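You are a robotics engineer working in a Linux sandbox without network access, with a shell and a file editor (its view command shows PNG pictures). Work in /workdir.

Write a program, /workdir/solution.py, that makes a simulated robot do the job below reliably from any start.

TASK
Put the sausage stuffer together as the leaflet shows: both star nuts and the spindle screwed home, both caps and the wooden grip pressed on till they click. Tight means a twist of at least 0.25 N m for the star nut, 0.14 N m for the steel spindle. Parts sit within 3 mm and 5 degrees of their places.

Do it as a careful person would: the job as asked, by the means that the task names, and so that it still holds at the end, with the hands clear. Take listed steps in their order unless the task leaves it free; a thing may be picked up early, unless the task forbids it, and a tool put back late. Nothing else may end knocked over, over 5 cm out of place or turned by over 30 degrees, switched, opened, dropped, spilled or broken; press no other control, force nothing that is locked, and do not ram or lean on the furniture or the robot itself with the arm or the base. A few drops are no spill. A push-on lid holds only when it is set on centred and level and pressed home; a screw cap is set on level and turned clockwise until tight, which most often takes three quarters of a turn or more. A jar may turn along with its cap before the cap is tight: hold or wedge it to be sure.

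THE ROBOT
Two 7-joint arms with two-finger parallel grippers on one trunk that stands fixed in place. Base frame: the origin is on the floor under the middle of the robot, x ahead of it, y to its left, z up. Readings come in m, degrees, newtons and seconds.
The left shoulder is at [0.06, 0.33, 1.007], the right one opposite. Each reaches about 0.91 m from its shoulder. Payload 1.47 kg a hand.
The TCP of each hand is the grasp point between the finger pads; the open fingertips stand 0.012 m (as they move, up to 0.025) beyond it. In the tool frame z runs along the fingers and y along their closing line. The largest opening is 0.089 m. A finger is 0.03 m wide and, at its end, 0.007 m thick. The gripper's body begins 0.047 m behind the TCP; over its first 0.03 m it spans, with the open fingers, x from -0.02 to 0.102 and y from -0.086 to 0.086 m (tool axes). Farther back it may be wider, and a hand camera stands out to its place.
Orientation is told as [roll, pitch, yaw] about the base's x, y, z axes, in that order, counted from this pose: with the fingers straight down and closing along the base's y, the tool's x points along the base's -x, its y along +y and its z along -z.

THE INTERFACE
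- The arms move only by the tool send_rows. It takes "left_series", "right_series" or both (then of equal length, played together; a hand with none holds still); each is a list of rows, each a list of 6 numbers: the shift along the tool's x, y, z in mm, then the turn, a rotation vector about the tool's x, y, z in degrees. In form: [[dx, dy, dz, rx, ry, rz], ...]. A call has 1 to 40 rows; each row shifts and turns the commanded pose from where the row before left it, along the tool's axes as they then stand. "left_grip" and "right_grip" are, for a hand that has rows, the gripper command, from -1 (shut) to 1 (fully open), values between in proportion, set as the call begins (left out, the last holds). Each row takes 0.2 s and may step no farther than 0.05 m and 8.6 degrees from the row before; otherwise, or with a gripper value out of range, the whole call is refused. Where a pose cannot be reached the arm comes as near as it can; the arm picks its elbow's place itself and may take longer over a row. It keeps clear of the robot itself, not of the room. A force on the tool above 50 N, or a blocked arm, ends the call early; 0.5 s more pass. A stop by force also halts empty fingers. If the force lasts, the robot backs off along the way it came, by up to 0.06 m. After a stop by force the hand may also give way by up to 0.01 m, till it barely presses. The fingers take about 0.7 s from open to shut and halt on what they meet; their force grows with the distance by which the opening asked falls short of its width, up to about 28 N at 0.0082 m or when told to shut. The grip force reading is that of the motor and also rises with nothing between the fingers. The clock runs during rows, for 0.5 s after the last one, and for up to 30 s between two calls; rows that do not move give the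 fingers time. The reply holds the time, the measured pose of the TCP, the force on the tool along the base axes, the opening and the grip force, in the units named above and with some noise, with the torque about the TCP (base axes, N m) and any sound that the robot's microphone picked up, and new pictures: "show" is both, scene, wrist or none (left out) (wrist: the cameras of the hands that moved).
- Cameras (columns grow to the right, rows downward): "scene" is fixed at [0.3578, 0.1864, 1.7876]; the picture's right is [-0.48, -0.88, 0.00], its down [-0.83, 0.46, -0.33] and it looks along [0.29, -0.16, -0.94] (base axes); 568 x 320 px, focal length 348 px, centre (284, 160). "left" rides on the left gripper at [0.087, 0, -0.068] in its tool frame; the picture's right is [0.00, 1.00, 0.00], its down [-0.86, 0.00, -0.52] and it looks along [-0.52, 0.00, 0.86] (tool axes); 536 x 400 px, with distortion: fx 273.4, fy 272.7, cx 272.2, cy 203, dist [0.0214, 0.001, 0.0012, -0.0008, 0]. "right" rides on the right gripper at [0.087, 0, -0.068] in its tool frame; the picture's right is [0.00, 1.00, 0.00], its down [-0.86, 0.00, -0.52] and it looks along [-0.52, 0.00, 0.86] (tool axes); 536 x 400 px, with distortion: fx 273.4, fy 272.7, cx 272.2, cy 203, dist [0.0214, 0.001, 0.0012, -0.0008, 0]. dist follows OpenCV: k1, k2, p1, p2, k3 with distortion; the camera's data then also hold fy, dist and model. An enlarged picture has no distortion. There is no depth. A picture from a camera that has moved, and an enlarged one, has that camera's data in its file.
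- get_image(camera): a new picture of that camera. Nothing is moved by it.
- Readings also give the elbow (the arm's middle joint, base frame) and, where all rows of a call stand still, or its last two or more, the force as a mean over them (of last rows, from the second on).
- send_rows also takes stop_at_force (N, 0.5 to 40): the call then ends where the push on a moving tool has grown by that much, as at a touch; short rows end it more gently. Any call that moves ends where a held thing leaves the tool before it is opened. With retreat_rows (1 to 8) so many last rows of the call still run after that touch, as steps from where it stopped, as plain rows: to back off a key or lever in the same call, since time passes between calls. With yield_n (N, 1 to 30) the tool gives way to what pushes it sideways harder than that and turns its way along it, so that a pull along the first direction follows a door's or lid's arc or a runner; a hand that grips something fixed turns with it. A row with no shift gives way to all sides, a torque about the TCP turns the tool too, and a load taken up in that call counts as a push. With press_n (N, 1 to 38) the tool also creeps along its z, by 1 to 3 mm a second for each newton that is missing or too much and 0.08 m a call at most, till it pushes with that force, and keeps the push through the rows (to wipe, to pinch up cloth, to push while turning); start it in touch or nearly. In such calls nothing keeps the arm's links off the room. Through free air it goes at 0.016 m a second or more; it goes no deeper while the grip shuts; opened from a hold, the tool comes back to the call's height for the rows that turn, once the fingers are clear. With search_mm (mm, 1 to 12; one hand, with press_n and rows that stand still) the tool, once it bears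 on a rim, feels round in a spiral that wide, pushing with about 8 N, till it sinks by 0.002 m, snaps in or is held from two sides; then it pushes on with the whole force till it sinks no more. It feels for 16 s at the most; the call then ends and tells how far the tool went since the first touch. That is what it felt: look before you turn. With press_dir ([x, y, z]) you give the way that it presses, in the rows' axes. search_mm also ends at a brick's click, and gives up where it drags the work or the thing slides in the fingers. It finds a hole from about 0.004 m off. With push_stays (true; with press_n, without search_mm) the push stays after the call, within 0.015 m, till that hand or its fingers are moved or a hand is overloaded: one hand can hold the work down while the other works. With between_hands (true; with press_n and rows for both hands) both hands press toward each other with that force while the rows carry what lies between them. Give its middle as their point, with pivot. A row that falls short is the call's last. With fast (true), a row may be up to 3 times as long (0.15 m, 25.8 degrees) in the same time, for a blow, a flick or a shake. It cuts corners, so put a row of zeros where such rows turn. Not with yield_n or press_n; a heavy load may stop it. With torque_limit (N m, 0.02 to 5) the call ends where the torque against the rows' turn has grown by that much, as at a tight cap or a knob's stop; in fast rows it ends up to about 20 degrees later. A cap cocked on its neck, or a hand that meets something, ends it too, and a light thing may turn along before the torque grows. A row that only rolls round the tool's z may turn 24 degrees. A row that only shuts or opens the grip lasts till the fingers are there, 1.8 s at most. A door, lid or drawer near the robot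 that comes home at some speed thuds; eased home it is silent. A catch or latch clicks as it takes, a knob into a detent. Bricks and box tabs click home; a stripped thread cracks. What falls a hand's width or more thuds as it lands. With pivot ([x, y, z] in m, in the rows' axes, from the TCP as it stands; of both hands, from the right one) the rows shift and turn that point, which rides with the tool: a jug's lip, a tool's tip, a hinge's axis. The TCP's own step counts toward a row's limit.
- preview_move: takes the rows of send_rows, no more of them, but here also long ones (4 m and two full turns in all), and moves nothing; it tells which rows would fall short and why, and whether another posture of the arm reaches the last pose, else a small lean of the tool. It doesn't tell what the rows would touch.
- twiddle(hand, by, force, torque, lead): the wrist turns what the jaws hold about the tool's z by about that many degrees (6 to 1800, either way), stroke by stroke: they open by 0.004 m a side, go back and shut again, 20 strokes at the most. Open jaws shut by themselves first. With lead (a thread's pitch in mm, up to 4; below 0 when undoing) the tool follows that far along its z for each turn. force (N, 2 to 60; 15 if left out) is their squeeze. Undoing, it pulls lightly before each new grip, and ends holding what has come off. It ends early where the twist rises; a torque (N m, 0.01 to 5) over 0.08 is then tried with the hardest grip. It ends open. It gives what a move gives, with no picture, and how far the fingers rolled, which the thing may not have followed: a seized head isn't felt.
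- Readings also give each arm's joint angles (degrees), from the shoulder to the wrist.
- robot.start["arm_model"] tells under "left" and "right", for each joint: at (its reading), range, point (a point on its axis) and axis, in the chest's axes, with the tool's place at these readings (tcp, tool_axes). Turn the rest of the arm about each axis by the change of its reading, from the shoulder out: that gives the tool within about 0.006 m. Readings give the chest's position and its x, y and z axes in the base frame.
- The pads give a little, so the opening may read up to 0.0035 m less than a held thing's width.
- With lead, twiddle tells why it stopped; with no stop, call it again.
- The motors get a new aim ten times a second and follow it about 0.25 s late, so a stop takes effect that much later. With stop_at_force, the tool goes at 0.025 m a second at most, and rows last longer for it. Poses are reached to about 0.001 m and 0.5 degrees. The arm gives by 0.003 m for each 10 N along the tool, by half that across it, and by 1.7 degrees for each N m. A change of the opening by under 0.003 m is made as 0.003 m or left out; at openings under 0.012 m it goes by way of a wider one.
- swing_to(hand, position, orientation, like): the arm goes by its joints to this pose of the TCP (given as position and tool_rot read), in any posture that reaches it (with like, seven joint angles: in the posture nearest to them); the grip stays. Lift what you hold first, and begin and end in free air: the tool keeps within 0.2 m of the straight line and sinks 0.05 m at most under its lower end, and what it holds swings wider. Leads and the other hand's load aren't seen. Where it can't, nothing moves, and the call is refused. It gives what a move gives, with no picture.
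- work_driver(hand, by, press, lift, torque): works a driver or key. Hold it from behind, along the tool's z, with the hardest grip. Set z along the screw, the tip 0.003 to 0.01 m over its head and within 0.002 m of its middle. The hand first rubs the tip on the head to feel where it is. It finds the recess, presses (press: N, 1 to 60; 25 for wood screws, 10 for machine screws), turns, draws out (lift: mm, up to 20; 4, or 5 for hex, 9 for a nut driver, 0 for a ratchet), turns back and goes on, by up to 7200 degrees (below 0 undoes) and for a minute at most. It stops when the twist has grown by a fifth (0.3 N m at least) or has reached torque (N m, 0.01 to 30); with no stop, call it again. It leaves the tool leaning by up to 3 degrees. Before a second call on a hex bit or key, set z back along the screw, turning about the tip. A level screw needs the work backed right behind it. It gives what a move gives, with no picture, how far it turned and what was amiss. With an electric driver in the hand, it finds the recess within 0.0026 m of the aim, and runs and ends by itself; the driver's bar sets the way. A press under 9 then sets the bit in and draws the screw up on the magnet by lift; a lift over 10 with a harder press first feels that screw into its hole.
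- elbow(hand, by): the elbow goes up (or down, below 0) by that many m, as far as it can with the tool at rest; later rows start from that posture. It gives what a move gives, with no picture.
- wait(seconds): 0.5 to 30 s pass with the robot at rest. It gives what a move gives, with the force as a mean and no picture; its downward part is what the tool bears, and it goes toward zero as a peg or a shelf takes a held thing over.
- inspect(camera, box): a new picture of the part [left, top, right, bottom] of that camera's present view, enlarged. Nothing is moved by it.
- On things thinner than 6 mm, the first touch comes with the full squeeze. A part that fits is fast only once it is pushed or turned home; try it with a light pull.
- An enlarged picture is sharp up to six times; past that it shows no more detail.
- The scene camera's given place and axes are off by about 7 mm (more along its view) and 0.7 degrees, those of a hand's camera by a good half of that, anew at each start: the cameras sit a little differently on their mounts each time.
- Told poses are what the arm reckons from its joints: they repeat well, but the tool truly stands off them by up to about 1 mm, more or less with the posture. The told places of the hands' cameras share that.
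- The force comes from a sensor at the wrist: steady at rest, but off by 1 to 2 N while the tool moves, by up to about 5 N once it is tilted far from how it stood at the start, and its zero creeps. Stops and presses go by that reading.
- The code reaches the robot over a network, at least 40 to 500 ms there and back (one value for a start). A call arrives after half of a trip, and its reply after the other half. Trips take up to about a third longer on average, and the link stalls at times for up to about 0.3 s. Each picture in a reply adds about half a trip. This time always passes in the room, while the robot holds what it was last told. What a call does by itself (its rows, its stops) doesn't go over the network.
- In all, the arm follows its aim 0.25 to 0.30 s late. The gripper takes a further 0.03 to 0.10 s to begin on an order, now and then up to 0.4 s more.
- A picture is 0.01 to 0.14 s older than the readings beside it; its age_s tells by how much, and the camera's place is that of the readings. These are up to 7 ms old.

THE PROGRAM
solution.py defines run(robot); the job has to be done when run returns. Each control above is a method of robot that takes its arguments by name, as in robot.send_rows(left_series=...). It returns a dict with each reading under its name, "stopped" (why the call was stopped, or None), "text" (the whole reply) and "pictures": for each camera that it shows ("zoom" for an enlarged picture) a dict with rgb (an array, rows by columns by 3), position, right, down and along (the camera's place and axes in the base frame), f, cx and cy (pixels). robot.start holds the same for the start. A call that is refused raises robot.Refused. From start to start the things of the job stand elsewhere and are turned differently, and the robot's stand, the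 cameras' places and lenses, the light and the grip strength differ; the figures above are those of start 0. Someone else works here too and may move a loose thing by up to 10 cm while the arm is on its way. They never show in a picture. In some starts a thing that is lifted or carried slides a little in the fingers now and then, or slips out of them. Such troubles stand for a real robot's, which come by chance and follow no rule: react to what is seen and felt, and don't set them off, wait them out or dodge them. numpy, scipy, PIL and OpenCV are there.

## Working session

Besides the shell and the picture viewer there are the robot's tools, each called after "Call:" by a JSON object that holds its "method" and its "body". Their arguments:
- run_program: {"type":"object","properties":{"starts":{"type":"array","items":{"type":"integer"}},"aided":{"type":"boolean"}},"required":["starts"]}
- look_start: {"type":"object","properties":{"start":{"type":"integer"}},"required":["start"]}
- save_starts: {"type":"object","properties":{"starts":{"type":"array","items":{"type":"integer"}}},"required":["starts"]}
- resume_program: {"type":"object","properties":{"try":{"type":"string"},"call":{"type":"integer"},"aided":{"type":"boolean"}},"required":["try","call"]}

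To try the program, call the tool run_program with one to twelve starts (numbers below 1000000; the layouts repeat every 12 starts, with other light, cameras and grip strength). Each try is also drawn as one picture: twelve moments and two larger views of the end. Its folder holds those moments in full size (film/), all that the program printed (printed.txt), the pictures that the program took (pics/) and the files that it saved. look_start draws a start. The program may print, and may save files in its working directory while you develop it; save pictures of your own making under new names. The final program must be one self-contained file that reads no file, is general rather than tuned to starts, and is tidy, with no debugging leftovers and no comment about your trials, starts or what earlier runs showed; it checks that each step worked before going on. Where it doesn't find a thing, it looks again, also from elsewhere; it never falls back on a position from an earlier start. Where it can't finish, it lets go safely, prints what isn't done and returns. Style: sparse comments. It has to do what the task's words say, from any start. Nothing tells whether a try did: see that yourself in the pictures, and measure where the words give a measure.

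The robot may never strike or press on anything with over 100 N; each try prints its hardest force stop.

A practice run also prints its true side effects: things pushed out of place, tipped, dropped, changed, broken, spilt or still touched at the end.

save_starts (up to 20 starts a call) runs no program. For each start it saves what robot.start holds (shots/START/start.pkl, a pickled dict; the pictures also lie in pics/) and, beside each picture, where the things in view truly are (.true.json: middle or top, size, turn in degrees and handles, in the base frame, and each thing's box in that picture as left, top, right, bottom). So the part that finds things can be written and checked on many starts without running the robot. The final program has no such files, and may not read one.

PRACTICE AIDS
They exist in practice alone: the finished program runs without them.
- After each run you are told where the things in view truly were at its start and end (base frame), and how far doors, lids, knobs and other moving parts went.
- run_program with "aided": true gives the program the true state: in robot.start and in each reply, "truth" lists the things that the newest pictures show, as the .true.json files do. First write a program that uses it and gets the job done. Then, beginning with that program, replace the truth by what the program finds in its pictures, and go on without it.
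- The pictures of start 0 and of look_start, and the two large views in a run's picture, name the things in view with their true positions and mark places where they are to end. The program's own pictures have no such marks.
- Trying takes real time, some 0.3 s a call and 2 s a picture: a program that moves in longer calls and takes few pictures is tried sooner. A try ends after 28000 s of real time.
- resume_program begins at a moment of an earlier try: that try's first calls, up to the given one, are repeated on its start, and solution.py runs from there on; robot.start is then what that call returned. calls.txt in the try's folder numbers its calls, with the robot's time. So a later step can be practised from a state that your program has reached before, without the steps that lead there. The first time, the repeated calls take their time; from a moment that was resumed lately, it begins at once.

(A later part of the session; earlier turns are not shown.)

```bash
cd /workdir && cat src/g_plan.py
```

```text
# ---------------------------------------------------------------- planning

Move = namedtuple("Move", "cost arm grasps grasp hold index", defaults=[np.inf] + [None] * 5)
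Relay = namedtuple("Relay", "cost move stop", defaults=[np.inf, Move(), None])
# Clearance sideways (cells) and upward (mm), and what it costs to go without it.
MARGINS = ((1, 0.7, np.inf), (2, 1.3, 1.5), (4, 1.9, 0.6), (8, 4, 0.3))
EASY = 7  # the cost up to which no better way is sought


def roll_of(T):
    """Which side of a lying part is down, in degrees about its own axis."""
    return heading(-T[2, :3]) if abs(T[2, 2]) < 0.7 else 0.0


class Planner:
    """Chooses grips and paths over the relief of all but the given parts."""

    def __init__(self, bench, *without):
        self.bench = bench
        self.heights = bench.heights(bench.others(*without), bench.fixed)
        self.layers = [cv2.dilate(self.heights, disc(cells)) + above * MM for cells, above, _ in MARGINS]
        self.arm_layer = cv2.dilate(self.heights, np.ones((71, 71))) + 0.06

    def sunk(self, layer, points):
        return (layer[self.bench.cells(points)] - points[..., 2]).max(-1)

    def clearing(self, points):
        """How far the points have to rise to be well clear of the relief."""
        return self.sunk(self.layers[-1], points)

    def headroom(self, arm, poses):
        """How far each tool pose has to rise for the hand to pass freely, and what it holds even if that slides."""
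        need = self.clearing(apply(poses, hand_points(0, round(arm.width / MM)))) + 10 * MM
        for shape, T in self.bench.group(arm.held, arm.hold) if arm.held else []:
            need = np.maximum(need, self.clearing(apply(poses @ T, thinned(shape.cloud, 500))) + 28 * MM)
        return need

    def beside(self, arm, T, distance, focus):
        """A tool pose so far or more to one side of this one, where the hand can stay low and sees the focus."""
        ways, screens = lattice([0, 180, 40, -40, 140, -140], [distance, distance + 0.035]), self.bench.others(arm.held)
        poses = np.array([shift(away * level(heading(T[:3, 1]) + bearing)) @ T for bearing, away in ways])
        lifts = np.maximum(self.headroom(arm, poses), 0)
        costs = 3 * np.maximum(lifts, 0.02) + norm((poses - arm.aim)[:, :2, 3]) + ways[:, 1] * (2 + (ways[:, 0] % 180 > 0))
        for i, (side, lift) in enumerate(zip(poses, lifts)):
            side, above = arm.drawn_in(lifted(side, lift)), lifted(side, max(lift, 0.1))
            seen = unscreened(focus, (side @ MOUNT)[:3, 3], screens + arm.screens(side))
            costs[i] += 2 * gap(arm.drawn_in(above), above)[0] - 0.4 * seen.mean()
        return poses[costs.argmin()]

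    def awkwardness(self, poses):
        """What tool poses cost for their lean, for a camera that looks up from below, and for having failed before."""
        costs = (angle(poses[:, :3, 2], -Z) / 45) ** 1.5 + np.maximum(angle(poses[:, :3, :3] @ MOUNT[:3, 3], Z) - 95, 0) / 4
        for snag in self.bench.snags:
            costs += 1.5 * np.exp(-np.square((poses - snag) / [0.7, 0.7, 0.7, 0.12]).sum((1, 2)))
        return costs

    def cost(self, arm, poses, hand, lift=0.0, roll=0):
        """What each tool pose costs in strain, awkwardness and lack of room; it must leave reach for a lift and a roll."""
        flat = np.reshape(poses, (-1, 4, 4))
        _, distinct, same = np.unique(flat.reshape(-1, 16).round(4) @ np.sqrt(np.arange(2, 18) + 0.3), True, True)
        flat, costs = flat[distinct], np.full(len(distinct), np.inf)
        near = (norm(flat[:, :3, 3] - WRIST[2] * flat[:, :3, 2] - arm.shoulder) < STRETCH - WRIST[0]) & (flat[:, 2, 2] < 0.1)
        for chunk in batches(np.flatnonzero(near), 120):
            chunk = chunk[self.sunk(self.layers[0], apply(flat[chunk], thinned(hand, 150))) < 0]
            strain, postures, forearms = arm.solve(flat[chunk])
            if lift:
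                strain = np.maximum(strain, arm.solve(lifted(flat[chunk], lift))[0])
            good = np.isfinite(strain) & (self.sunk(self.arm_layer, forearms) < 0)
            good &= np.degrees(postures[:, 6]) + roll < (155 if roll else 180)
            chunk, points = chunk[good], apply(flat[chunk[good]], hand)
            cells = np.ravel_multi_index(self.bench.cells(points), CELLS)
            costs[chunk] = strain[good] + self.awkwardness(flat[chunk]) + sum(
                np.where((layer.take(cells) > points[..., 2]).any(1), price, 0) for layer, (*_, price) in zip(self.layers, MARGINS))
        return costs[same].reshape(np.shape(poses)[:-2])

    @staticmethod
    def fits(cloud, grasps, tool):
        """Whether the open hand comes down round these points, and shuts, without meeting them."""
        shut, wide = grasps.span + 1.5, grasps.opening - 2
        for boxes, heights in ((hand_boxes(shut, wide), [0]), (hand_boxes(wide, wide + 4), np.arange(-1.4, 45, 4))):
            points = apply(inv(tool), np.concatenate([cloud - Z * height * MM for height in heights]))
            boxes = boxes + np.array([(-1.2, 1.2), (0, 0), (0, 0)]) * MM
            if any(((points > box[:, 0]) & (points < box[:, 1])).all(1).any() for box in boxes):
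                return False
        return True

    def choose(self, arms, part, source, targets, entry, extra=0.0, stroke=0, anyhow=False):
        """The cheapest way to bring a part from its pose to one of the targets, and there to turn it by a stroke."""
        cloud = np.concatenate([apply(T, shape.cloud) for shape, T in self.bench.group(part, source)])
        best = Move()
        for grasps, arm in product(part.grasps + (makeshifts(*part.stations) if anyhow else []), arms):
            hand, roll = hand_points(grasps.width, grasps.opening), turn(Z, roll_of(source) * grasps.round)
            tools = source @ roll @ grasps.poses
            picks = grasps.costs + np.where(np.abs(tools[:, 2, 1]) < 0.72, 4 * tools[:, 2, 1] ** 2, np.inf)
            picks[picks < best.cost] += self.cost(arm, tools[picks < best.cost], hand, 0.04)
            for some in batches(np.argsort(picks), 100):
                some = some[picks[some] < best.cost]
                if not len(some):
                    break
                holds = roll @ grasps.holds[some]
                places = np.max([self.cost(arm, (targets @ turn(Z, -spin))[:, None] @ holds, hand, entry + 0.015, stroke - spin)
                                 for spin in range(0, stroke + 1, 30)], 0)
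                totals = places + np.reshape(extra, (-1, 1)) + picks[some]
                for k in np.argsort(totals.min(0)):
                    if totals[:, k].min() < best.cost and self.fits(cloud, grasps, tools[some[k]]):
                        best = Move(totals[:, k].min(), arm, grasps, inv(source) @ tools[some[k]], holds[k], totals[:, k].argmin())
        return best

    def touch(self, arms, part):
        """The cheapest way to set the shut fingertips on a part's top."""
        tips = Grasps((0, 0, part.shape.dense[:, 2].max() / MM), 0, (0.1,), leans=range(0, 31, 5), offsets=(0,), room=0)
        costs = np.array([self.cost(arm, part.pose @ tips.poses, hand_points(0, 0), 0.02) for arm in arms])
        which, k = np.unravel_index(costs.argmin(), costs.shape)
        return Move(costs.min(), arms[which], tips, tips.poses[k]) if np.isfinite(costs.min()) else Move()

    def free_spots(self, arms, footprints):
        """A few level, empty places, each with the footprints that fit there: some handy for all arms, some for one."""
        bench = self.bench
        taken = self.heights > bench.floor + 2 * MM
        uneven = taken | (cv2.morphologyEx(self.heights, cv2.MORPH_GRADIENT, None) > 2 * MM)
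        uneven.flat[(np.abs(apply(bench.back, bench.places)[:, :2] - [0.03, 0]) > [0.165, 0.445]).any(1)] = True
        even, room = (CELL * cv2.distanceTransform(np.uint8(~mask), cv2.DIST_L2, 5) for mask in (uneven, taken))
        spots = raised(bench.places, bench.floor.ravel()).reshape(*CELLS, 3)[::10, ::10][even[::10, ::10] > 5 * MM]
        cells = bench.cells(spots[:, None, None] + footprints)
        fitting, room = even[cells].min(2) > 5 * MM, np.minimum(room[cells].min(2), 0.07)
        for handy_for in [arms, *([arm] for arm in arms)] * 2:
            reach = np.max([norm((spots - arm.shoulder)[:, :2]) for arm in handy_for], 0)
            best = np.argmin(np.abs(reach - 0.56) - (fitting * (0.1 + 2 * room)).mean(1) - fitting.any(1))
            if fitting[best].any():
                yield spots[best], np.flatnonzero(fitting[best])
            fitting[norm(spots - spots[best]) < 0.06] = False

    def stops(self, arms, part, T, tilt):
        """For each of a few free places: poses, turned all round, in which the part can be brought to lie there."""
        facet = 1 if all(grasps.round for grasps in part.grasps) else 360 / part.folds
        rest = turn(Y, tilt) @ turn(Z, -facet * round(roll_of(T) / facet))
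        points = apply(rest, part.shape.cloud)
        foot = (points.min(0) + points.max(0) * [1, 1, 0]) / [2, 2, 1]
        poses = np.array([turn(Z, yaw) @ shift(-foot) @ rest for yaw in range(0, 360, 30)])
        for spot, fitting in self.free_spots(arms, apply(poses, thinned(part.shape.cloud, 120))):
            yield shift(spot + mm(0, 0, 3) * (45 < tilt < 135)) @ poses[fitting]

    def parking(self, arm):
        """A pose nearby in which the held part can be set down as it sits in the fingers."""
        part, width = arm.held, round(arm.width / MM)
        stops = np.concatenate([[part.place], *(some for tilt in part.rests for some in self.stops([arm], part, arm.tool @ arm.hold, tilt))])
        tools = stops @ inv(arm.hold)
        costs = self.cost(arm, tools, hand_points(width, arm.room / MM), 0.04) + [np.dot(gap(T, arm.aim), [5, 0.02]) for T in tools]
        costs[0] = 20
        return stops[np.argmin(costs + np.abs(angle(stops[:, :3, 2], Z) - angle(part.seats[0, :3, 2], Z)) / 30)]

    def relay(self, arms, part, onward):
        """A good stopover for a part; `onward` prices the rest of the way."""
        best = Relay()
        for tilt in part.rests:
            for stops in self.stops(arms, part, part.pose, tilt):
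                if self.choose(arms, part, part.pose, stops, 0.02, anyhow=True).cost < best.cost:
                    rests = np.resize([onward(stop) for stop in (stops if tilt or part.folds else stops[:1])], len(stops))
                    move = self.choose(arms, part, part.pose, stops, 0.02, 2 * rests, anyhow=True)
                    best = min(best, Relay(move.cost - rests[move.index], move, stops[move.index]), key=first)
                    if best.cost < best.move.cost + EASY:
                        return best
        return best

    def profile(self, arm, stations, low):
        """A path through the stations that rises over what is in the way, and stays low or else high where it may."""
        path = np.array([arm.aim, *steps([arm.aim, *stations], 0.015, 5)])
        apart = norm(path[:, None, :2, 3] - path[:, :2, 3])
        if low:
            path[1:-1, 2, 3] = path[:, 2, 3].min()
        elif not arm.held:
            cruise = path[:, 2, 3] + TABLE + 0.16 - apply(path, hand_points(0, 0))[..., 2].min(1)
            ramps = (path[[0, -1], 2, 3] + 2 * np.maximum(apart[:, [0, -1]] - 0.02, 0)).min(1)
            path[:, 2, 3] = np.maximum(path[:, 2, 3], np.minimum(cruise, ramps))
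        for _ in range(3):
            reached = np.array([arm.drawn_in(T) for T in path])
            sunk = np.maximum(self.headroom(arm, reached), self.sunk(self.arm_layer, arm.solve(reached)[2]))
            need = np.maximum(path[:, 2, 3], (path[:, 2, 3] + sunk - 1.5 * np.maximum(apart - 0.015, 0)).max(1))
            need[-1] = path[-1, 2, 3] + max(sunk[-1], 0)
            path[:, 2, 3] = np.minimum(np.maximum.accumulate(need), np.maximum.accumulate(need[::-1])[::-1])
        return np.array(steps([arm.aim, *map(arm.drawn_in, steps([arm.aim, *path], 0.025))]))

    def hazard(self, arm, path):
        """The length of a path, weighted by how far the held part would fall and whether it might miss the table."""
        if not arm.held:
            return 0.0
        points = apply(path @ arm.hold, thinned(arm.held.shape.cloud, 50))
        round_it = points.mean(1)[:, None] + 0.05 * level(np.arange(0, 360, 30))
        weights = np.minimum(points[..., 2].min(1) - TABLE, 0.12) + 0.4 * self.bench.barred[self.bench.cells(round_it)].mean(1)
        return norm(np.diff(path[:, :3, 3], axis=0)) @ (weights[1:] + 0.02)

    def route(self, arm, goal, choosy):
        """A path that the arm can follow to the goal, or to above it; if choosy, one that ends in a good posture."""
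        (least,), (posture,), _ = arm.solve(goal)
        by_joints = [(arm.forward(arm.q + (posture - arm.q) * share)[0][:3, :3], share) for share in np.arange(1, 8) / 8]
        far = arm.held and norm((goal - arm.aim)[:2, 3]) > 0.12
        ways = [[goal]] + [[shift(0.1 * level(bearing)) @ goal, goal] for bearing in range(0, 360, 45) if far]
        for stages, low in product(([], by_joints), (True, False)[not arm.held:]):
            paths = [self.profile(arm, [pose(R, between(arm.aim, way[0], share)[:3, 3]) for R, share in stages] + way, low)
                     for way in ways]
            for path in sorted(paths, key=lambda path: self.hazard(arm, path))[:2] + paths[:bool(far)]:
                postures = arm.follow(arm.q, path)
                if postures and (not choosy or arm.at_ease(postures[-1], posture, least) and (arm.held or not arm.wound_up(postures[-1]))):
                    return list(path)
        return None
```

```bash
cd /workdir && cat src/h_job.py
```

```text
# ---------------------------------------------------------------- the job

HIGH = 1.10
FIRM = 28
ATTEMPTS = 6
# Offsets at which to feel for a seat: along the host's x and y, and round the seat at the part's rim, in mm.
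POKES = [(0, 0, 0), (0, 0, 0), (0, 1, 0), (0, -1, 0), (1.2, 0, 1.5), (-1.2, 0, -1.5), (0.6, 2, 0), (-0.6, -2, 0),
         *((*reach * level(140 * k)[:2], (0, 2, -2)[k % 3]) for k, reach in enumerate(np.linspace(1.5, 3.2, 12)))]


def find_bench(views):
    """The frame of the two blue boards, x away from the robot, or None if the views show too little of them."""
    places = raised(lattice(np.arange(-20, 220), np.arange(-220, 220)) * 0.005, BOARD_TOP)
    blue = np.any([(view.likeness("blue", places) > 0.3) & view.shows(places) for view in views], 0)
    blue = np.uint8(blue & (norm(places[:, :2]) > 0.4)).reshape(-1, 440)
    for operation, radius in ((cv2.MORPH_OPEN, 1), (cv2.MORPH_CLOSE, 5), (cv2.MORPH_OPEN, 5)):
        blue = cv2.morphologyEx(blue, operation, disc(radius))
    if blue.sum() < 500:
        return None
    corners = raised(cv2.boxPoints(cv2.minAreaRect(np.float32(places[blue.ravel() > 0, :2]))), 0)
    side, middle = max(corners[1:3] - corners[:2], key=norm), corners.mean(0)
    return frame(Z, side * np.sign(np.cross(middle, side)[2]), middle) if 0.7 < norm(side) < 1.1 else None


class Job:
    def __init__(self, robot):
        self.robot, self.parts = robot, make_parts()
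        self.arms = [Arm(robot, "right"), Arm(robot, "left")]
        self.bench = Bench(np.eye(4), self.parts)
        self.active = self.handled = None
        self.surveys = 0

    # ------------------------------------------------------------ moving about

    def use(self, arm):
        """Parks the other arm, or with None both."""
        if self.active not in (None, arm):
            self.travel(self.active, self.active.rest)
        self.active = arm

    def travel(self, arm, goal):
        """Goes to a pose over all that is in the way; if the posture has to change, by way of a swing high up."""
        planner, goal = Planner(self.bench, arm.held), arm.drawn_in(goal)
        for swung in (False, True):
            if swung:
                height = HIGH + (arm.held.shape.radius if arm.held else 0)
                arm.climb(height - arm.aim[2, 3])
                if arm.tool[2, 3] < height - 0.08:
                    break
                upward = arm.upward(goal, height - goal[2, 3])
                postures = arm.follow(arm.solve(goal)[1][0], upward) or arm.solve(upward[-1])[1]
                arm.swing(upward[-1], postures[-1])
            path = planner.route(arm, goal, not swung)
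            if path:
                arm.glide(*path)
                if alike(arm.tool, path[-1], 6, 3):
                    return
        raise Trouble(f"the {arm.side} arm found no way")

    def rise(self, arm):
        """Lifts the hand, with what it holds, clear of all that is under it."""
        arm.climb(max(Planner(self.bench, arm.held).headroom(arm, arm.aim), 0), length=0.01)

    # ------------------------------------------------------------ looking

    def begin(self):
        """Parks the arms, finds the boards and keeps the arms that reach them."""
        for arm in self.arms:
            arm.climb(HIGH - arm.aim[2, 3])
        for arm in sorted(self.arms, key=lambda arm: -arm.tool[1, 3] * arm.shoulder[1]):
            self.travel(arm, arm.rest)
        picture = self.robot.get_image(camera="scene")["pictures"]["scene"]
        views = [View(picture, camera_of(picture))]
        for arm, bearing in product(self.arms, (-25, 10, 45)):
            if find_bench(views) is None:
                self.use(arm)
                spot = arm.shoulder * [1, 1, 0] + 0.58 * level(bearing * np.sign(arm.shoulder[1])) + TABLE * Z
                self.travel(arm, self.vantage(arm, spot, 0))
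                views.append(arm.view_of(*arm.panorama()))
        origin = find_bench(views)
        if origin is None:
            raise Trouble("the boards were not found")
        self.bench = Bench(origin, self.parts)
        distances = [norm((arm.shoulder - origin[:3, 3])[:2]) for arm in self.arms]
        self.arms = [arm for arm, distance in zip(self.arms, distances) if distance <= max(0.8, min(distances))]

    def vantage(self, arm, spot, roll, height=0.43):
        """A tool pose from which the hand's camera looks down on the spot."""
        ways = lattice(np.arange(0, 360, 20), [1, 10, 20, 30, 40], [0, 180])
        looks = level(ways[:, 0]) * np.tan(np.radians(ways[:, 1:2])) - Z
        poses = [frame(look, level(heading(self.bench.origin[:3, 0]) + roll + flip), spot - height * look) @ inv(MOUNT)
                 for look, flip in zip(looks, ways[:, 2])]
        return poses[np.argmin(arm.solve(np.array(poses))[0] + (ways[:, 1] / 20) ** 2)]

    def panoramas(self):
        """Views of the whole bench, from other vantages each time."""
        self.surveys += 1
        sign, views = (-1) ** self.surveys, []
        width = 0.4 + 0.05 * ((self.surveys - 1) // 2 % 3)
        stations = zip([0.02, -0.04, 0.09, -0.04, 0.09, 0.0][::sign], np.linspace(-width, width, 6), [20, -20, 0, 20, 0, -20])
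        for arm, share in zip(self.arms, np.array_split(list(stations), len(self.arms))):
            self.use(arm)
            shots = []
            for x, y, roll in share:
                self.travel(arm, self.vantage(arm, apply(self.bench.origin, np.array([x, y, TABLE])), roll * sign))
                arm.jaws(OPEN)
                shots.append(arm.panorama())
            arm.calibrate([picture for picture, _ in shots])
            views += [arm.view_of(*shot) for shot in shots]
            arm.gains = np.median([view.gains for view in views[-len(shots):]], 0)
        return views

    def survey(self):
        if not self.bench.boards:
            self.begin()
        for _ in range(2):
            self.bench.update(self.panoramas())
            if all(part.place is not None for part in self.parts) and all(arm.calibrated for arm in self.arms):
                break

    def approach(self, arm, part, goal, afresh=False):
        """Brings the hand, or what it holds, to hover at a pose in a part's frame, and measures the part from two sides."""
        views, cloud = [], part.shape.cloud
        aside = norm((cloud - goal[:3, 3]) @ part.pose[:2, :3].T)
        for points in (cloud, cloud if afresh else cloud[aside < aside.min() + 0.06]):
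            T = part.pose @ goal @ inv(arm.hold)
            if not views:
                focus = part.top_under((part.pose @ goal)[:3, 3])
                T = Planner(self.bench, arm.held).beside(arm, lifted(T, 0.04), 0.09 if afresh else 0.045, focus)
            self.travel(arm, arm.backed(T, apply(part.pose, points)))
            if arm.held:
                self.measure_hold(arm)
            views.append(arm.look(apply(part.pose, points)))
            self.measure(part, views, afresh)
        if not afresh and norm((arm.aim @ arm.hold - part.pose @ goal)[:2, 3]) > 0.015:
            self.travel(arm, part.pose @ goal @ inv(arm.hold))

    def examine(self, part):
        """Takes a close look at a loose part."""
        spot = apply(part.pose, part.shape.middle)
        arm = min(self.arms, key=lambda arm: norm(spot - arm.shoulder) - 0.05 * (arm is self.active))
        self.use(arm)
        self.approach(arm, part, inv(part.pose) @ self.vantage(arm, spot, 0, 0.19 + part.shape.radius / 2), afresh=True)

    def measure(self, part, views, afresh=False):
        """Corrects the pose of a part, and of what it is fitted to; afresh, it also tries the other ways it could lie."""
        bench, root, held = self.bench, part.root, self.active.held
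        others = bench.others(part, held)
        clear = [view for view in views if view.covers([(part.shape, part.pose)], bench.others(held))]
        if len(views) == 1 and (afresh or not clear):
            return
        whole, motion = bench.registered(root, views, bench.others(root, held))
        if afresh:
            support, T = max(bench.rated(part, motion @ part.pose, views, others, 0.7 * FOUND),
                             bench.seek(part, views, 0.7 * FOUND), key=first)
        else:
            firmness = leeway([0.7, 0.7, 0.05], [0.05, 0.05, 3]) if part.parent else leeway([3, 3, 0.05], [0.05, 0.05, 5])
            support, T = bench.fitted(part, motion @ part.pose, views, firmness, others)
        each = [bench.fitted(part, T, [view], leeway([0.5] * 3, [0.05] * 3), others, reaches=(1.2, 0.7))[0]
                for view in clear if support]
        if support <= (0 if afresh else SEEN) or (each and each[-1] < each[0] / 2):
            if len(views) == 1 and support > SEEN / 2:
                return
            if not (held and part.parent and whole > 2 * SEEN):
                raise Trouble(f"the {part.name} is not where it was", part)
            T = motion @ part.pose
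        root.place = motion @ root.place
        part.place = inv(part.parent.pose) @ T if part.parent else T

    def measure_hold(self, arm):
        """Corrects where the part sits between the fingers. The larger a change, the clearer it has to show."""
        part, T, span = arm.held, arm.tool @ arm.hold, np.arange(-30, 30.1, 1.5) * MM
        view, screens = arm.look(apply(T, part.shape.cloud), 0.02), self.bench.others(part)
        view.screens.pop()
        group = partial(self.bench.group, part)
        expected = len(view.edges(group(T), screens, 1000)[0]) + 1

        def merit(support, S):
            return (support - SEEN) * min(len(view.edges(group(S), screens, 1000)[0]) / (0.8 * expected), 1)

        offsets = lattice(span, [0], span) @ arm.tool[:3, :3].T
        offsets = offsets[(offsets[:, 2] < 0.013) & (norm(offsets[:, :2]) < 0.013)]
        turned = [arm.tool @ turn(Y, swing) @ arm.hold for swing in range(-36, 37, 4)]
        turned += [T @ turn(Z, roll) for roll in range(-20, 21, 5) if roll and part.folds]
        scans = [(score, motion @ S) for S in turned for score, motion in [scan(group(S), offsets, [view], screens)]]
        slid = max(scans, key=lambda trial: merit(*trial))[1]
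        fits = [refine(group(start), [view], leeway(*slack, arm.tool), screens, reaches, sway=0.0005)
                for start, reaches, *slack in ((T, REACHES[-2:], [0.1, 0.3, 0.1], [0.3, 0.3, 0.3]),
                                               (T, REACHES, [0.6, 0.3, 0.6], [0.7, 3, 1.5]),
                                               (slid, REACHES, [4, 0.3, 4], [1.5, 3, 1.5]))]
        if max(map(first, fits)) < 1.3 * SEEN:
            raise Trouble(f"the {part.name} is not in the fingers as it was")
        best = np.argmax([merit(*fit) - 0.04 * rank for rank, fit in enumerate(fits)])
        arm.hold = inv(arm.tool) @ fits[best][1]

    def check(self, arm, part):
        """Makes sure by sight that a fitted part is down on its seat, and notes how it is turned there."""
        home, views = part.host.pose @ part.seat, []
        points = apply(home, part.shape.cloud)
        for aside in (0, 0.04, -0.08):
            self.travel(arm, arm.backed(lifted(arm.aim, abs(aside) / 2) @ shift(Y * aside), points))
            views.append(arm.look(points))
            if aside:
                support, T = self.bench.seated(part, views)
                if support > 1.3 * SEEN and T[2, 3] - home[2, 3] < 3.5 * MM:
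                    return part.lodge(T, 0)
        raise Trouble(f"the {part.name} is not down on its seat")

    # ------------------------------------------------------------ handling

    def hover(self, part, move):
        """Brings the hand just above a tool pose on a part."""
        arm, grasps = move.arm, move.grasps
        if arm is None:
            raise Trouble(f"no hand reaches the {part.name}")
        self.use(arm)
        arm.jaws(grasps.opening * MM)
        clear = Planner(self.bench).clearing(apply(part.pose @ move.grasp, hand_points(grasps.width, grasps.opening)))
        self.approach(arm, part, inv(part.pose) @ lifted(part.pose @ move.grasp, clear))
        arm.glide(lifted(part.pose @ move.grasp, clear))

    def straddle(self, part, move):
        self.hover(part, move)
        self.handled = part
        move.arm.glide(part.pose @ move.grasp, length=3 * MM, stop_at_force=8)
        move.arm.room = move.grasps.opening * MM

    def grip(self, part, move):
        move.arm.jaws(0)
        if not -4.5 < move.arm.width / MM - move.grasps.width < 2:
            move.arm.settle()
        if not -4.5 < move.arm.width / MM - move.grasps.width < 2:
            raise Trouble(f"the {part.name} was not gripped", part)

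    def pick(self, part, move):
        arm = move.arm
        self.straddle(part, move)
        self.grip(part, move)
        arm.settle()
        arm.take(part, inv(move.hold))
        arm.glide(lifted(arm.aim, 0.025), length=5 * MM, stop_at_force=14)
        self.measure_hold(arm)
        if not alike(inv(arm.hold), move.hold, 8, 15):
            raise Trouble(f"the {part.name} slid in the fingers")

    def release(self, arm):
        arm.take(None)
        arm.jaws(arm.room)
        arm.room = None
        self.rise(arm)

    def set_down(self, arm, T):
        self.travel(arm, lifted(T, 0.03) @ inv(arm.hold))
        with suppress(Trouble):
            self.measure_hold(arm)
        if arm.held:
            arm.move(*(lifted(T, height * MM) @ inv(arm.hold) for height in (25, -8)), length=1.5 * MM, stop_at_force=3)
            arm.held.place = T
        self.release(arm)

    def let_go(self):
        """After a mishap: sets down what is in the hand and lifts the hand clear."""
        arm = self.active
        if arm and arm.held:
            self.rise(arm)
            self.set_down(arm, Planner(self.bench, arm.held).parking(arm))
        elif arm and arm.room:
            self.release(arm)
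        elif arm:
            self.rise(arm)

    def carry(self, part, relay):
        self.pick(part, relay.move)
        self.set_down(relay.move.arm, relay.stop)
        self.examine(part)

    def make_steady(self, part):
        """Moves a part that is to be pressed on to a level place, unless it stands on its whole foot."""
        self.examine(part)
        if not self.bench.steady(part):
            self.carry(part, Planner(self.bench, part).relay(self.arms, part, lambda source: 0.0))

    def plan(self, part):
        """Chooses a free seat for a part and the move there. The part may first be set down elsewhere or turned over."""
        taken = [other.place[:3, 3] for other in self.parts if other.name == part.name and other.parent]
        seats = np.array([seat for seat in part.seats if all(norm(seat[:3, 3] - spot) > 0.02 for spot in taken)])
        extra, planner = part.bias * (np.arange(len(seats)) > 0), Planner(self.bench, part)

        def direct(source):
            return planner.choose(self.arms, part, source, part.host.pose @ seats, part.entry, extra, part.first_turn)

        def averted(source):
            return source[:3, 2] @ unit((source[:3, 3] - np.mean([arm.shoulder for arm in self.arms], 0)) * [1, 1, 0])

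        def onward(source):
            return min(direct(source).cost, 20 + angle(source[:3, 2], Z) / 6 + 3 * max(averted(source), 0))

        for relays_left in (3, 2, 1, 0):
            if part.shape is TUBE and averted(part.pose) > 0.2:
                part.place = part.pose @ turn(X, 180, TUBE.middle)
            move = direct(part.pose)
            relay = planner.relay(self.arms, part, onward) if relays_left and move.cost > EASY else Relay()
            if relay.cost + 2 >= move.cost:
                part.seat = seats[move.index or 0]
                return move
            self.carry(part, relay)

    # ------------------------------------------------------------ fitting

    def offer(self, move, part):
        """Brings the held part just above the mouth of its seat, as the hand's camera sees both."""
        arm, host = move.arm, part.host
        self.approach(arm, host, lifted(part.seat, part.entry + 0.015))
        goal, hand = host.pose @ part.seat @ inv(arm.hold), hand_points(move.grasps.width, move.grasps.opening)
        if not alike(inv(arm.hold), move.hold, 4, 7) and np.isinf(Planner(self.bench, part).cost(arm, goal, hand)):
            raise Trouble(f"the {part.name} has slid too far in the fingers")
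        arm.move(*(lifted(goal, part.entry + above * MM) for above in (12, 5)), length=5 * MM, stop_at_force=8)

    def lower(self, arm, T, short):
        """Sinks the held part till it is at most `short` above a pose, poking about where it last made headway."""
        part, count, lowest, seat = arm.held, 0, arm.held.entry, T
        while count < len(POKES):
            if count in (2, 8):
                self.measure_hold(arm)
            x, y, spin = POKES[count]
            tried = nudged(T, np.r_[part.host.pose[:3, :3] @ mm(x, y, 0), T[:3, 2] * spin * MM / part.shape.radius], T[:3, 3])
            if x or y:
                arm.glide(at_height(tried @ inv(arm.hold), arm.tool[2, 3] + 3 * MM))
            arm.move(lifted(tried, short - 6 * MM) @ inv(arm.hold), length=2 * MM, stop_at_force=4, yield_n=2)
            count, miss = count + 1, (arm.tool @ arm.hold - tried)[:3, 3]
            if norm((arm.tool @ arm.hold - seat)[:2, 3]) > 6 * MM:
                raise Trouble(f"the {part.name} went down beside its seat")
            if miss[2] < short:
                return
            if miss[2] < lowest - 2.5 * MM:
                count, lowest, T = 0, miss[2], shift(miss * [1, 1, 0]) @ tried
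                arm.glide(at_height(T @ inv(arm.hold), arm.tool[2, 3]))
        if lowest > part.entry / 4:
            raise Trouble(f"the {part.name} did not go in")

    def press(self, arm, tare):
        """Pushes down, harder and harder and giving way to the sides, till a click is heard. Gives the last push."""
        start, deepest = arm.aim, arm.tool[2, 3] - 8 * MM
        for _ in range(25):
            push = arm.force - tare
            if arm.clicked or push[2] > FIRM or arm.tool[2, 3] < deepest:
                break
            arm.run([shift(mm(*0.4 * push[:2], -2)) @ arm.aim])
        arm.glide(at_height(start, arm.tool[2, 3]), length=5 * MM)
        return push[2]

    def holds_fast(self, arm):
        """Tries the gripped part with a light pull."""
        start, was = arm.aim, arm.tool[2, 3]
        arm.glide(at_height(start, was + 3.5 * MM))
        fast = arm.tool[2, 3] - was < 1.5 * MM
        arm.glide(at_height(start, was))
        return fast

    def start_thread(self, arm, part, T):
        """Gives the held part its first turn, so that it stays on its thread. Gives its pose then."""
        for _ in range(3):
            start, spins = lifted(arm.aim, -1.5 * MM), np.linspace(0, arm.free_turn(T[:3, 3], part.first_turn), 11)
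            arm.run([turn(Z, -spin, T[:3, 3]) @ start for spin in spins], torque_limit=0.3)
            if self.holds_fast(arm):
                return T @ turn(Z, -spins[-1])
            arm.glide(*(turn(Z, -spin, T[:3, 3]) @ lifted(start, 6 * MM) for spin in spins[::-1]))
            self.lower(arm, T, part.thread.length + MM)
        raise Trouble(f"the thread of the {part.name} did not take")

    def insert(self, arm, part):
        T, tare = part.host.pose @ part.seat, arm.force
        arm.clicked = False
        self.lower(arm, T, part.proud + 2.5 * MM)
        if part.first_turn:
            T = self.start_thread(arm, part, T)
        if part.clicks:
            self.press(arm, tare)
        part.fast = part.clicks and arm.clicked
        part.lodge(T, 0 if part.fast else part.proud)
        self.release(arm)

    def push_home(self, part):
        """Presses on the top of a part with the shut fingertips. One that bears the full push is home already."""
        move = Planner(self.bench, part).touch(self.arms, part)
        self.hover(part, move)
        arm, tare = move.arm, move.arm.force
        arm.clicked = False
        arm.move(lifted(part.pose @ move.grasp, -2 * MM), length=2 * MM, stop_at_force=4)
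        part.fast = self.press(arm, tare) > FIRM or arm.clicked
        self.rise(arm)
        if not part.fast:
            raise Trouble(f"the {part.name} did not click")

    def tighten(self, arm, path, axis, torque):
        """Turns on step by step till the twist, read at rest, reaches the torque twice."""
        reached = 0
        for T in path:
            arm.glide(T)
            reached += arm.twist(axis) > torque
            if reached == 2:
                break
        return reached == 2

    def screw(self, part):
        """Turns a part that sits on its thread clockwise, stroke by stroke, till it is down and tight."""
        _, pitch, torque = part.thread
        short = part.place[2, 3] - part.seats[0][2, 3]
        planner = Planner(self.bench, part)
        moves = {stroke: planner.choose(self.arms, part, part.pose, lifted(part.pose, -short)[None], short, stroke=stroke)
                 for stroke in (30, 60, 120, 180, 240)}
        longest, move = min(moves.items(), key=lambda item: item[1].cost + 240 / item[0])
        self.straddle(part, move)
        arm, axis = move.arm, part.pose[:3, 3]
        start, stops, allowed = lifted(arm.aim, -short), 0, (1.3 * short + 2 * MM) / pitch * 360 + 6 * longest
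        while allowed > 0:
            stroke = arm.free_turn(axis, longest)
            allowed -= stroke
            tare, free = arm.twist(axis), arm.force
            self.grip(part, move)
            push = arm.force - free
            spins = np.linspace(0, stroke, stroke // (4 if stops or short < 1.5 * MM else 8) + 2)
            drops = np.minimum(pitch * spins / 360, short) + MM
            path = [turn(Z, -spin, axis) @ lifted(start, short - drop) for spin, drop in zip(spins, drops)]
            if stops % 2:
                part.fast = self.tighten(arm, path[1:12], axis, tare + torque * max(1.6 - 0.1 * stops, 1.1))
                stops += 1
            elif arm.run(path, torque_limit=torque + 0.03):
                stops += 1
            else:
                drift = (push + arm.force - free) * mm(0.1, 0.1, 0)
                axis, start, stops = axis + drift, shift(drift) @ start, 0
            spin = (heading(start[:3, 1]) - heading(arm.tool[:3, 1]) + 20) % 360 - 20
            short = 0.0 if part.fast else max(short - pitch * spin / 360, 0)
            part.place = at_height(part.place, part.seats[0][2, 3] + short) @ turn(Z, -spin)
            if part.fast:
                return self.release(arm)
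            arm.jaws(arm.room)
            back = np.linspace(spin, 0, int(abs(spin) / 16) + 2)
            arm.glide(*(turn(Z, -spin, axis) @ lifted(start, short) for spin in back), degrees=20, fast=True)
        raise Trouble(f"the {part.name} did not come tight")

    def fit(self, part):
        for needed in (part, part.host.root):
            if needed.place is None:
                raise Trouble(f"the {needed.name} was not found")
        if not part.parent:
            if part.host.grasps and not part.host.parent:
                self.make_steady(part.host)
            self.examine(part)
            part.lodge_if_seated()
        if not part.parent:
            move = self.plan(part)
            self.pick(part, move)
            self.offer(move, part)
            self.insert(move.arm, part)
        if part.thread and not part.fast:
            self.screw(part)
        if part.clicks and not part.fast:
            self.push_home(part)
        self.check(self.active, part)

    def undone(self, part, missed):
        """What has to be fitted again after work on this part: a cap heard to pop off, or a part gone from its seat."""
        previous, popped = self.parts[self.parts.index(part) - 1], any(arm.popped for arm in self.arms)
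        for arm in self.arms:
            arm.popped = False
        if popped and previous.clicks:
            previous.fast, missed = False, previous
        elif not (missed and missed.parent and not missed.fast and part.mishaps > 1):
            return []
        missed.dislodge()
        return [missed]

    def assemble(self):
        """Fits the parts in order, looking over the bench anew after each mishap. Gives those that are left."""
        left, went_well = self.parts[1:], False
        while left and left[0].mishaps < ATTEMPTS:
            part, missed = left[0], None
            try:
                if not went_well:
                    self.let_go()
                    self.survey()
                self.fit(part)
                left, went_well = left[1:], True
            except (Trouble, self.robot.Refused) as trouble:
                print(f"Looking again: {trouble}")
                part.mishaps, went_well, missed = part.mishaps + 1, False, getattr(trouble, "part", None)
                self.bench.doubt(missed)
                part.dislodge()
                if self.handled:
                    self.handled.upset = True
                    self.bench.snags.append(self.active.tool)
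            left = self.undone(part, missed) + left
        for step in (self.let_go, lambda: self.use(None)):
            with suppress(Trouble, self.robot.Refused):
                step()
        return left


def run(robot):
    left = Job(robot).assemble()
    print("Not fitted: " + ", ".join(part.name for part in left) if left else "The stuffer is put together.")
```

```bash
cd /workdir && cat exp/why4.py; echo ------; cat exp/dck.py; echo -----; cat exp/mc.py; echo ----; cat lg.sh; echo ----; cat ed.py
```

```text
"""why4.py run ck partindex"""
__name__='x';exec(open('/workdir/exp/dry.py').read())
run,ck,i=sys.argv[1],sys.argv[2],int(sys.argv[3]);s=int(run.split('start')[1])%12;job(s);p=J.parts[i]
d=pickle.load(open(f'/workdir/runs/{run}/ck{ck}.pkl','rb'));J.bench=Bench(d['bench']['origin'],J.parts);vars(J.bench).update(d['bench'])
for q,(f,T),q.upset in zip(J.parts,d['places'],d['upset']): q.parent,q.place=q.host if f else None,T
pl=Planner(J.bench,p);print(p.name,p.pose[:3,3]*1e3,p.pose[:3,2],'roll',roll_of(p.pose))
cloud=apply(p.pose,p.shape.cloud)
for a in J.arms:
  for g in p.grasps+makeshifts(*p.stations):
    tools=p.pose@turn(Z,roll_of(p.pose)*g.round)@g.poses;tools=tools[(np.abs(tools[:,2,1])<.72)&(tools[:,2,2]<.1)]
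    hand=hand_points(g.width,g.opening);pk=pl.cost(a,tools,hand,.04);u=np.flatnonzero(np.isfinite(pk))
    st=np.concatenate([a.solve(t)[0] for t in batches(tools,200)]);r=np.isfinite(st)
    ok=[k for k in u if pl.fits(cloud,g,tools[k])]
    print(a.side,f'w{g.width:.1f} span{g.span:.0f} reach',r.sum(),'pick',len(u),'fits',len(ok),'least sunk',np.sort(pl.sunk(pl.layers[0],apply(tools[r],hand)))[:4]*1e3 if r.any() else '',[(round(angle(tools[k][:3,2],-Z)),round(pk[k],1)) for k in ok][:5])
t=time.time();r=pl.relay(J.arms,p,lambda s:0.);print(r.cost,time.time()-t)
------
"""dck.py run ck partindex : kinematic dry run of one part from a checkpoint"""
ARGS=__import__('sys').argv[1:];__name__='x';exec(open('/workdir/exp/dry.py').read())
f=glob.glob(f'runs/{ARGS[0]}*/ck{ARGS[1]}.pkl')[0];d=pickle.load(open(f,'rb'));job(int(f.split('start')[1].split('/')[0])%12)
J.bench=Bench(d['bench']['origin'],J.parts);vars(J.bench).update(d['bench'])
for p,(fitted,T),p.seat,p.upset,p.fast in zip(J.parts,d['places'],d['seat'],d['upset'],d['fast']): p.parent,p.place=p.host if fitted else None,T
wrap(Job,'insert',lambda old,j,a,*x:(note(f'q{np.degrees(a.q).round()} best {np.degrees(a.solve(a.aim)[1][0]).round()}'),old(j,a,*x)))
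for i in ARGS[2:]: J.fit(J.parts[int(i)])
print(*LOG)
-----
"""mc.py from to : one part is moved or dropped somewhere; does the plan get it home?"""
ARGS=__import__('sys').argv[1:];__name__='x';exec(open('/workdir/exp/dry.py').read())
Job.screw=lambda j,p:None
def setup(seed):
    rng=np.random.default_rng(seed);s=int(rng.integers(12));job(s);i=int(rng.integers(1,14));p=J.parts[i];b=J.bench
    for q in J.parts[1:i]: q.parent,q.place=q.host,[s for s in q.seats if not any(o.parent and o.name==q.name and gap(o.place,s)[0]<.02 for o in J.parts)][0]
    drop=rng.random()<.6 and i!=1;pl=Planner(b,p);start=apply(p.pose,p.shape.middle)
    for k in range(200):
        if drop:
            p.upset=True;rests=p.tilts+p.tumbled*(rng.random()<.3);tilt=max(rests) if rng.random()<.6 else rng.choice(rests)
            spot=start+(p.host.pose[:3,3]-start)*rng.random()+level(rng.random()*360)*rng.random()*(.15 if 60<tilt<120 else .06)
            T=turn(Z,rng.random()*360)@turn(Y,tilt)@turn(Z,rng.random()*360*all(g.round for g in p.grasps)*(tilt!=171)*(p.name!='star nut'))
            T=shift((spot-apply(T,p.shape.middle))*[1,1,0])@T
        else: T=shift(level(rng.random()*360)*rng.uniform(.06,.1))@p.pose
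        if p.name=='spindle' and T[2,2]>.9: return None
        T=lifted(T,b.floor[b.cells(apply(T,p.shape.middle))]-apply(T,p.shape.cloud)[:,2].min());T=b.settled(p.shape,T,b.bed)
        pts=apply(T,p.shape.cloud);c=b.cells(pts)
        if not b.barred[c].any() and (pl.heights[c]<b.bed[c]+2*MM).all() and not (T[2,2]>.9 and T[2,2]<.999 and p.name in('tube','vent cap','wooden grip')): break
    else: return None
    p.place=T;LOG.clear();return s,p,drop
if ARGS and ARGS[0]!='lib':
  for seed in (range(int(ARGS[0]),int(ARGS[1])) if len(ARGS)==2 else map(int,ARGS[0].split(','))):
    r=setup(seed)
    if not r: continue
    s,p,drop=r;T=p.pose;t=time.time()
    try: J.fit(p)
    except Exception as e: note('!!!'+repr(e))
    print(seed,f'L{s}','drop' if drop else 'move',(apply(J.bench.back@T,p.shape.middle)*1e3).round(0),f'tilt {angle(T[:3,2],Z):.0f} to {heading((J.bench.back@T)[:3,2]):.0f}',*LOG,f'{time.time()-t:.0f}s',flush=True)
----
#!/bin/bash
# lg.sh [run-prefix] : out.txt (without see/hold lines unless V=1) and contact calls
for d in $(ls -d /workdir/runs/${1:-$(ls /workdir/runs | tail -1 | cut -c1-3)}*); do echo "## $(basename $d)"
if [ -n "$V" ]; then cat $d/out.txt; else grep -v '^  see\|^  hold' $d/out.txt; fi
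[ -n "$R" ] && grep "$R" $d/raw.txt | sed "s/send_rows //; s/'//g; s/stop_at_force/saf/; s/ (left hand)//; s/ (right hand)//" | cut -c1-330
done; true
----
def sub(f,*pairs):
    f='/workdir/'+f;s=open(f).read()
    for a,b in zip(pairs[::2],pairs[1::2]):
        assert s.count(a)==1,(s.count(a),a)
        s=s.replace(a,b)
    open(f,'w').write(s)
def method(f,text):
    """replaces (or appends before marker) the def with the same name"""
    import re
    f='/workdir/'+f;s=open(f).read();text=text.strip('\n')+'\n';ind,name=re.match(r'( *)def (\w+)',text).groups()
    m=re.search(r'^%sdef %s\(.*?\n(?=\n+ {0,%d}\S|\n*\Z)'%(ind,name,len(ind)),s,re.S|re.M);assert m,name
    open(f,'w').write(s[:m.start()]+text+s[m.end():])
```

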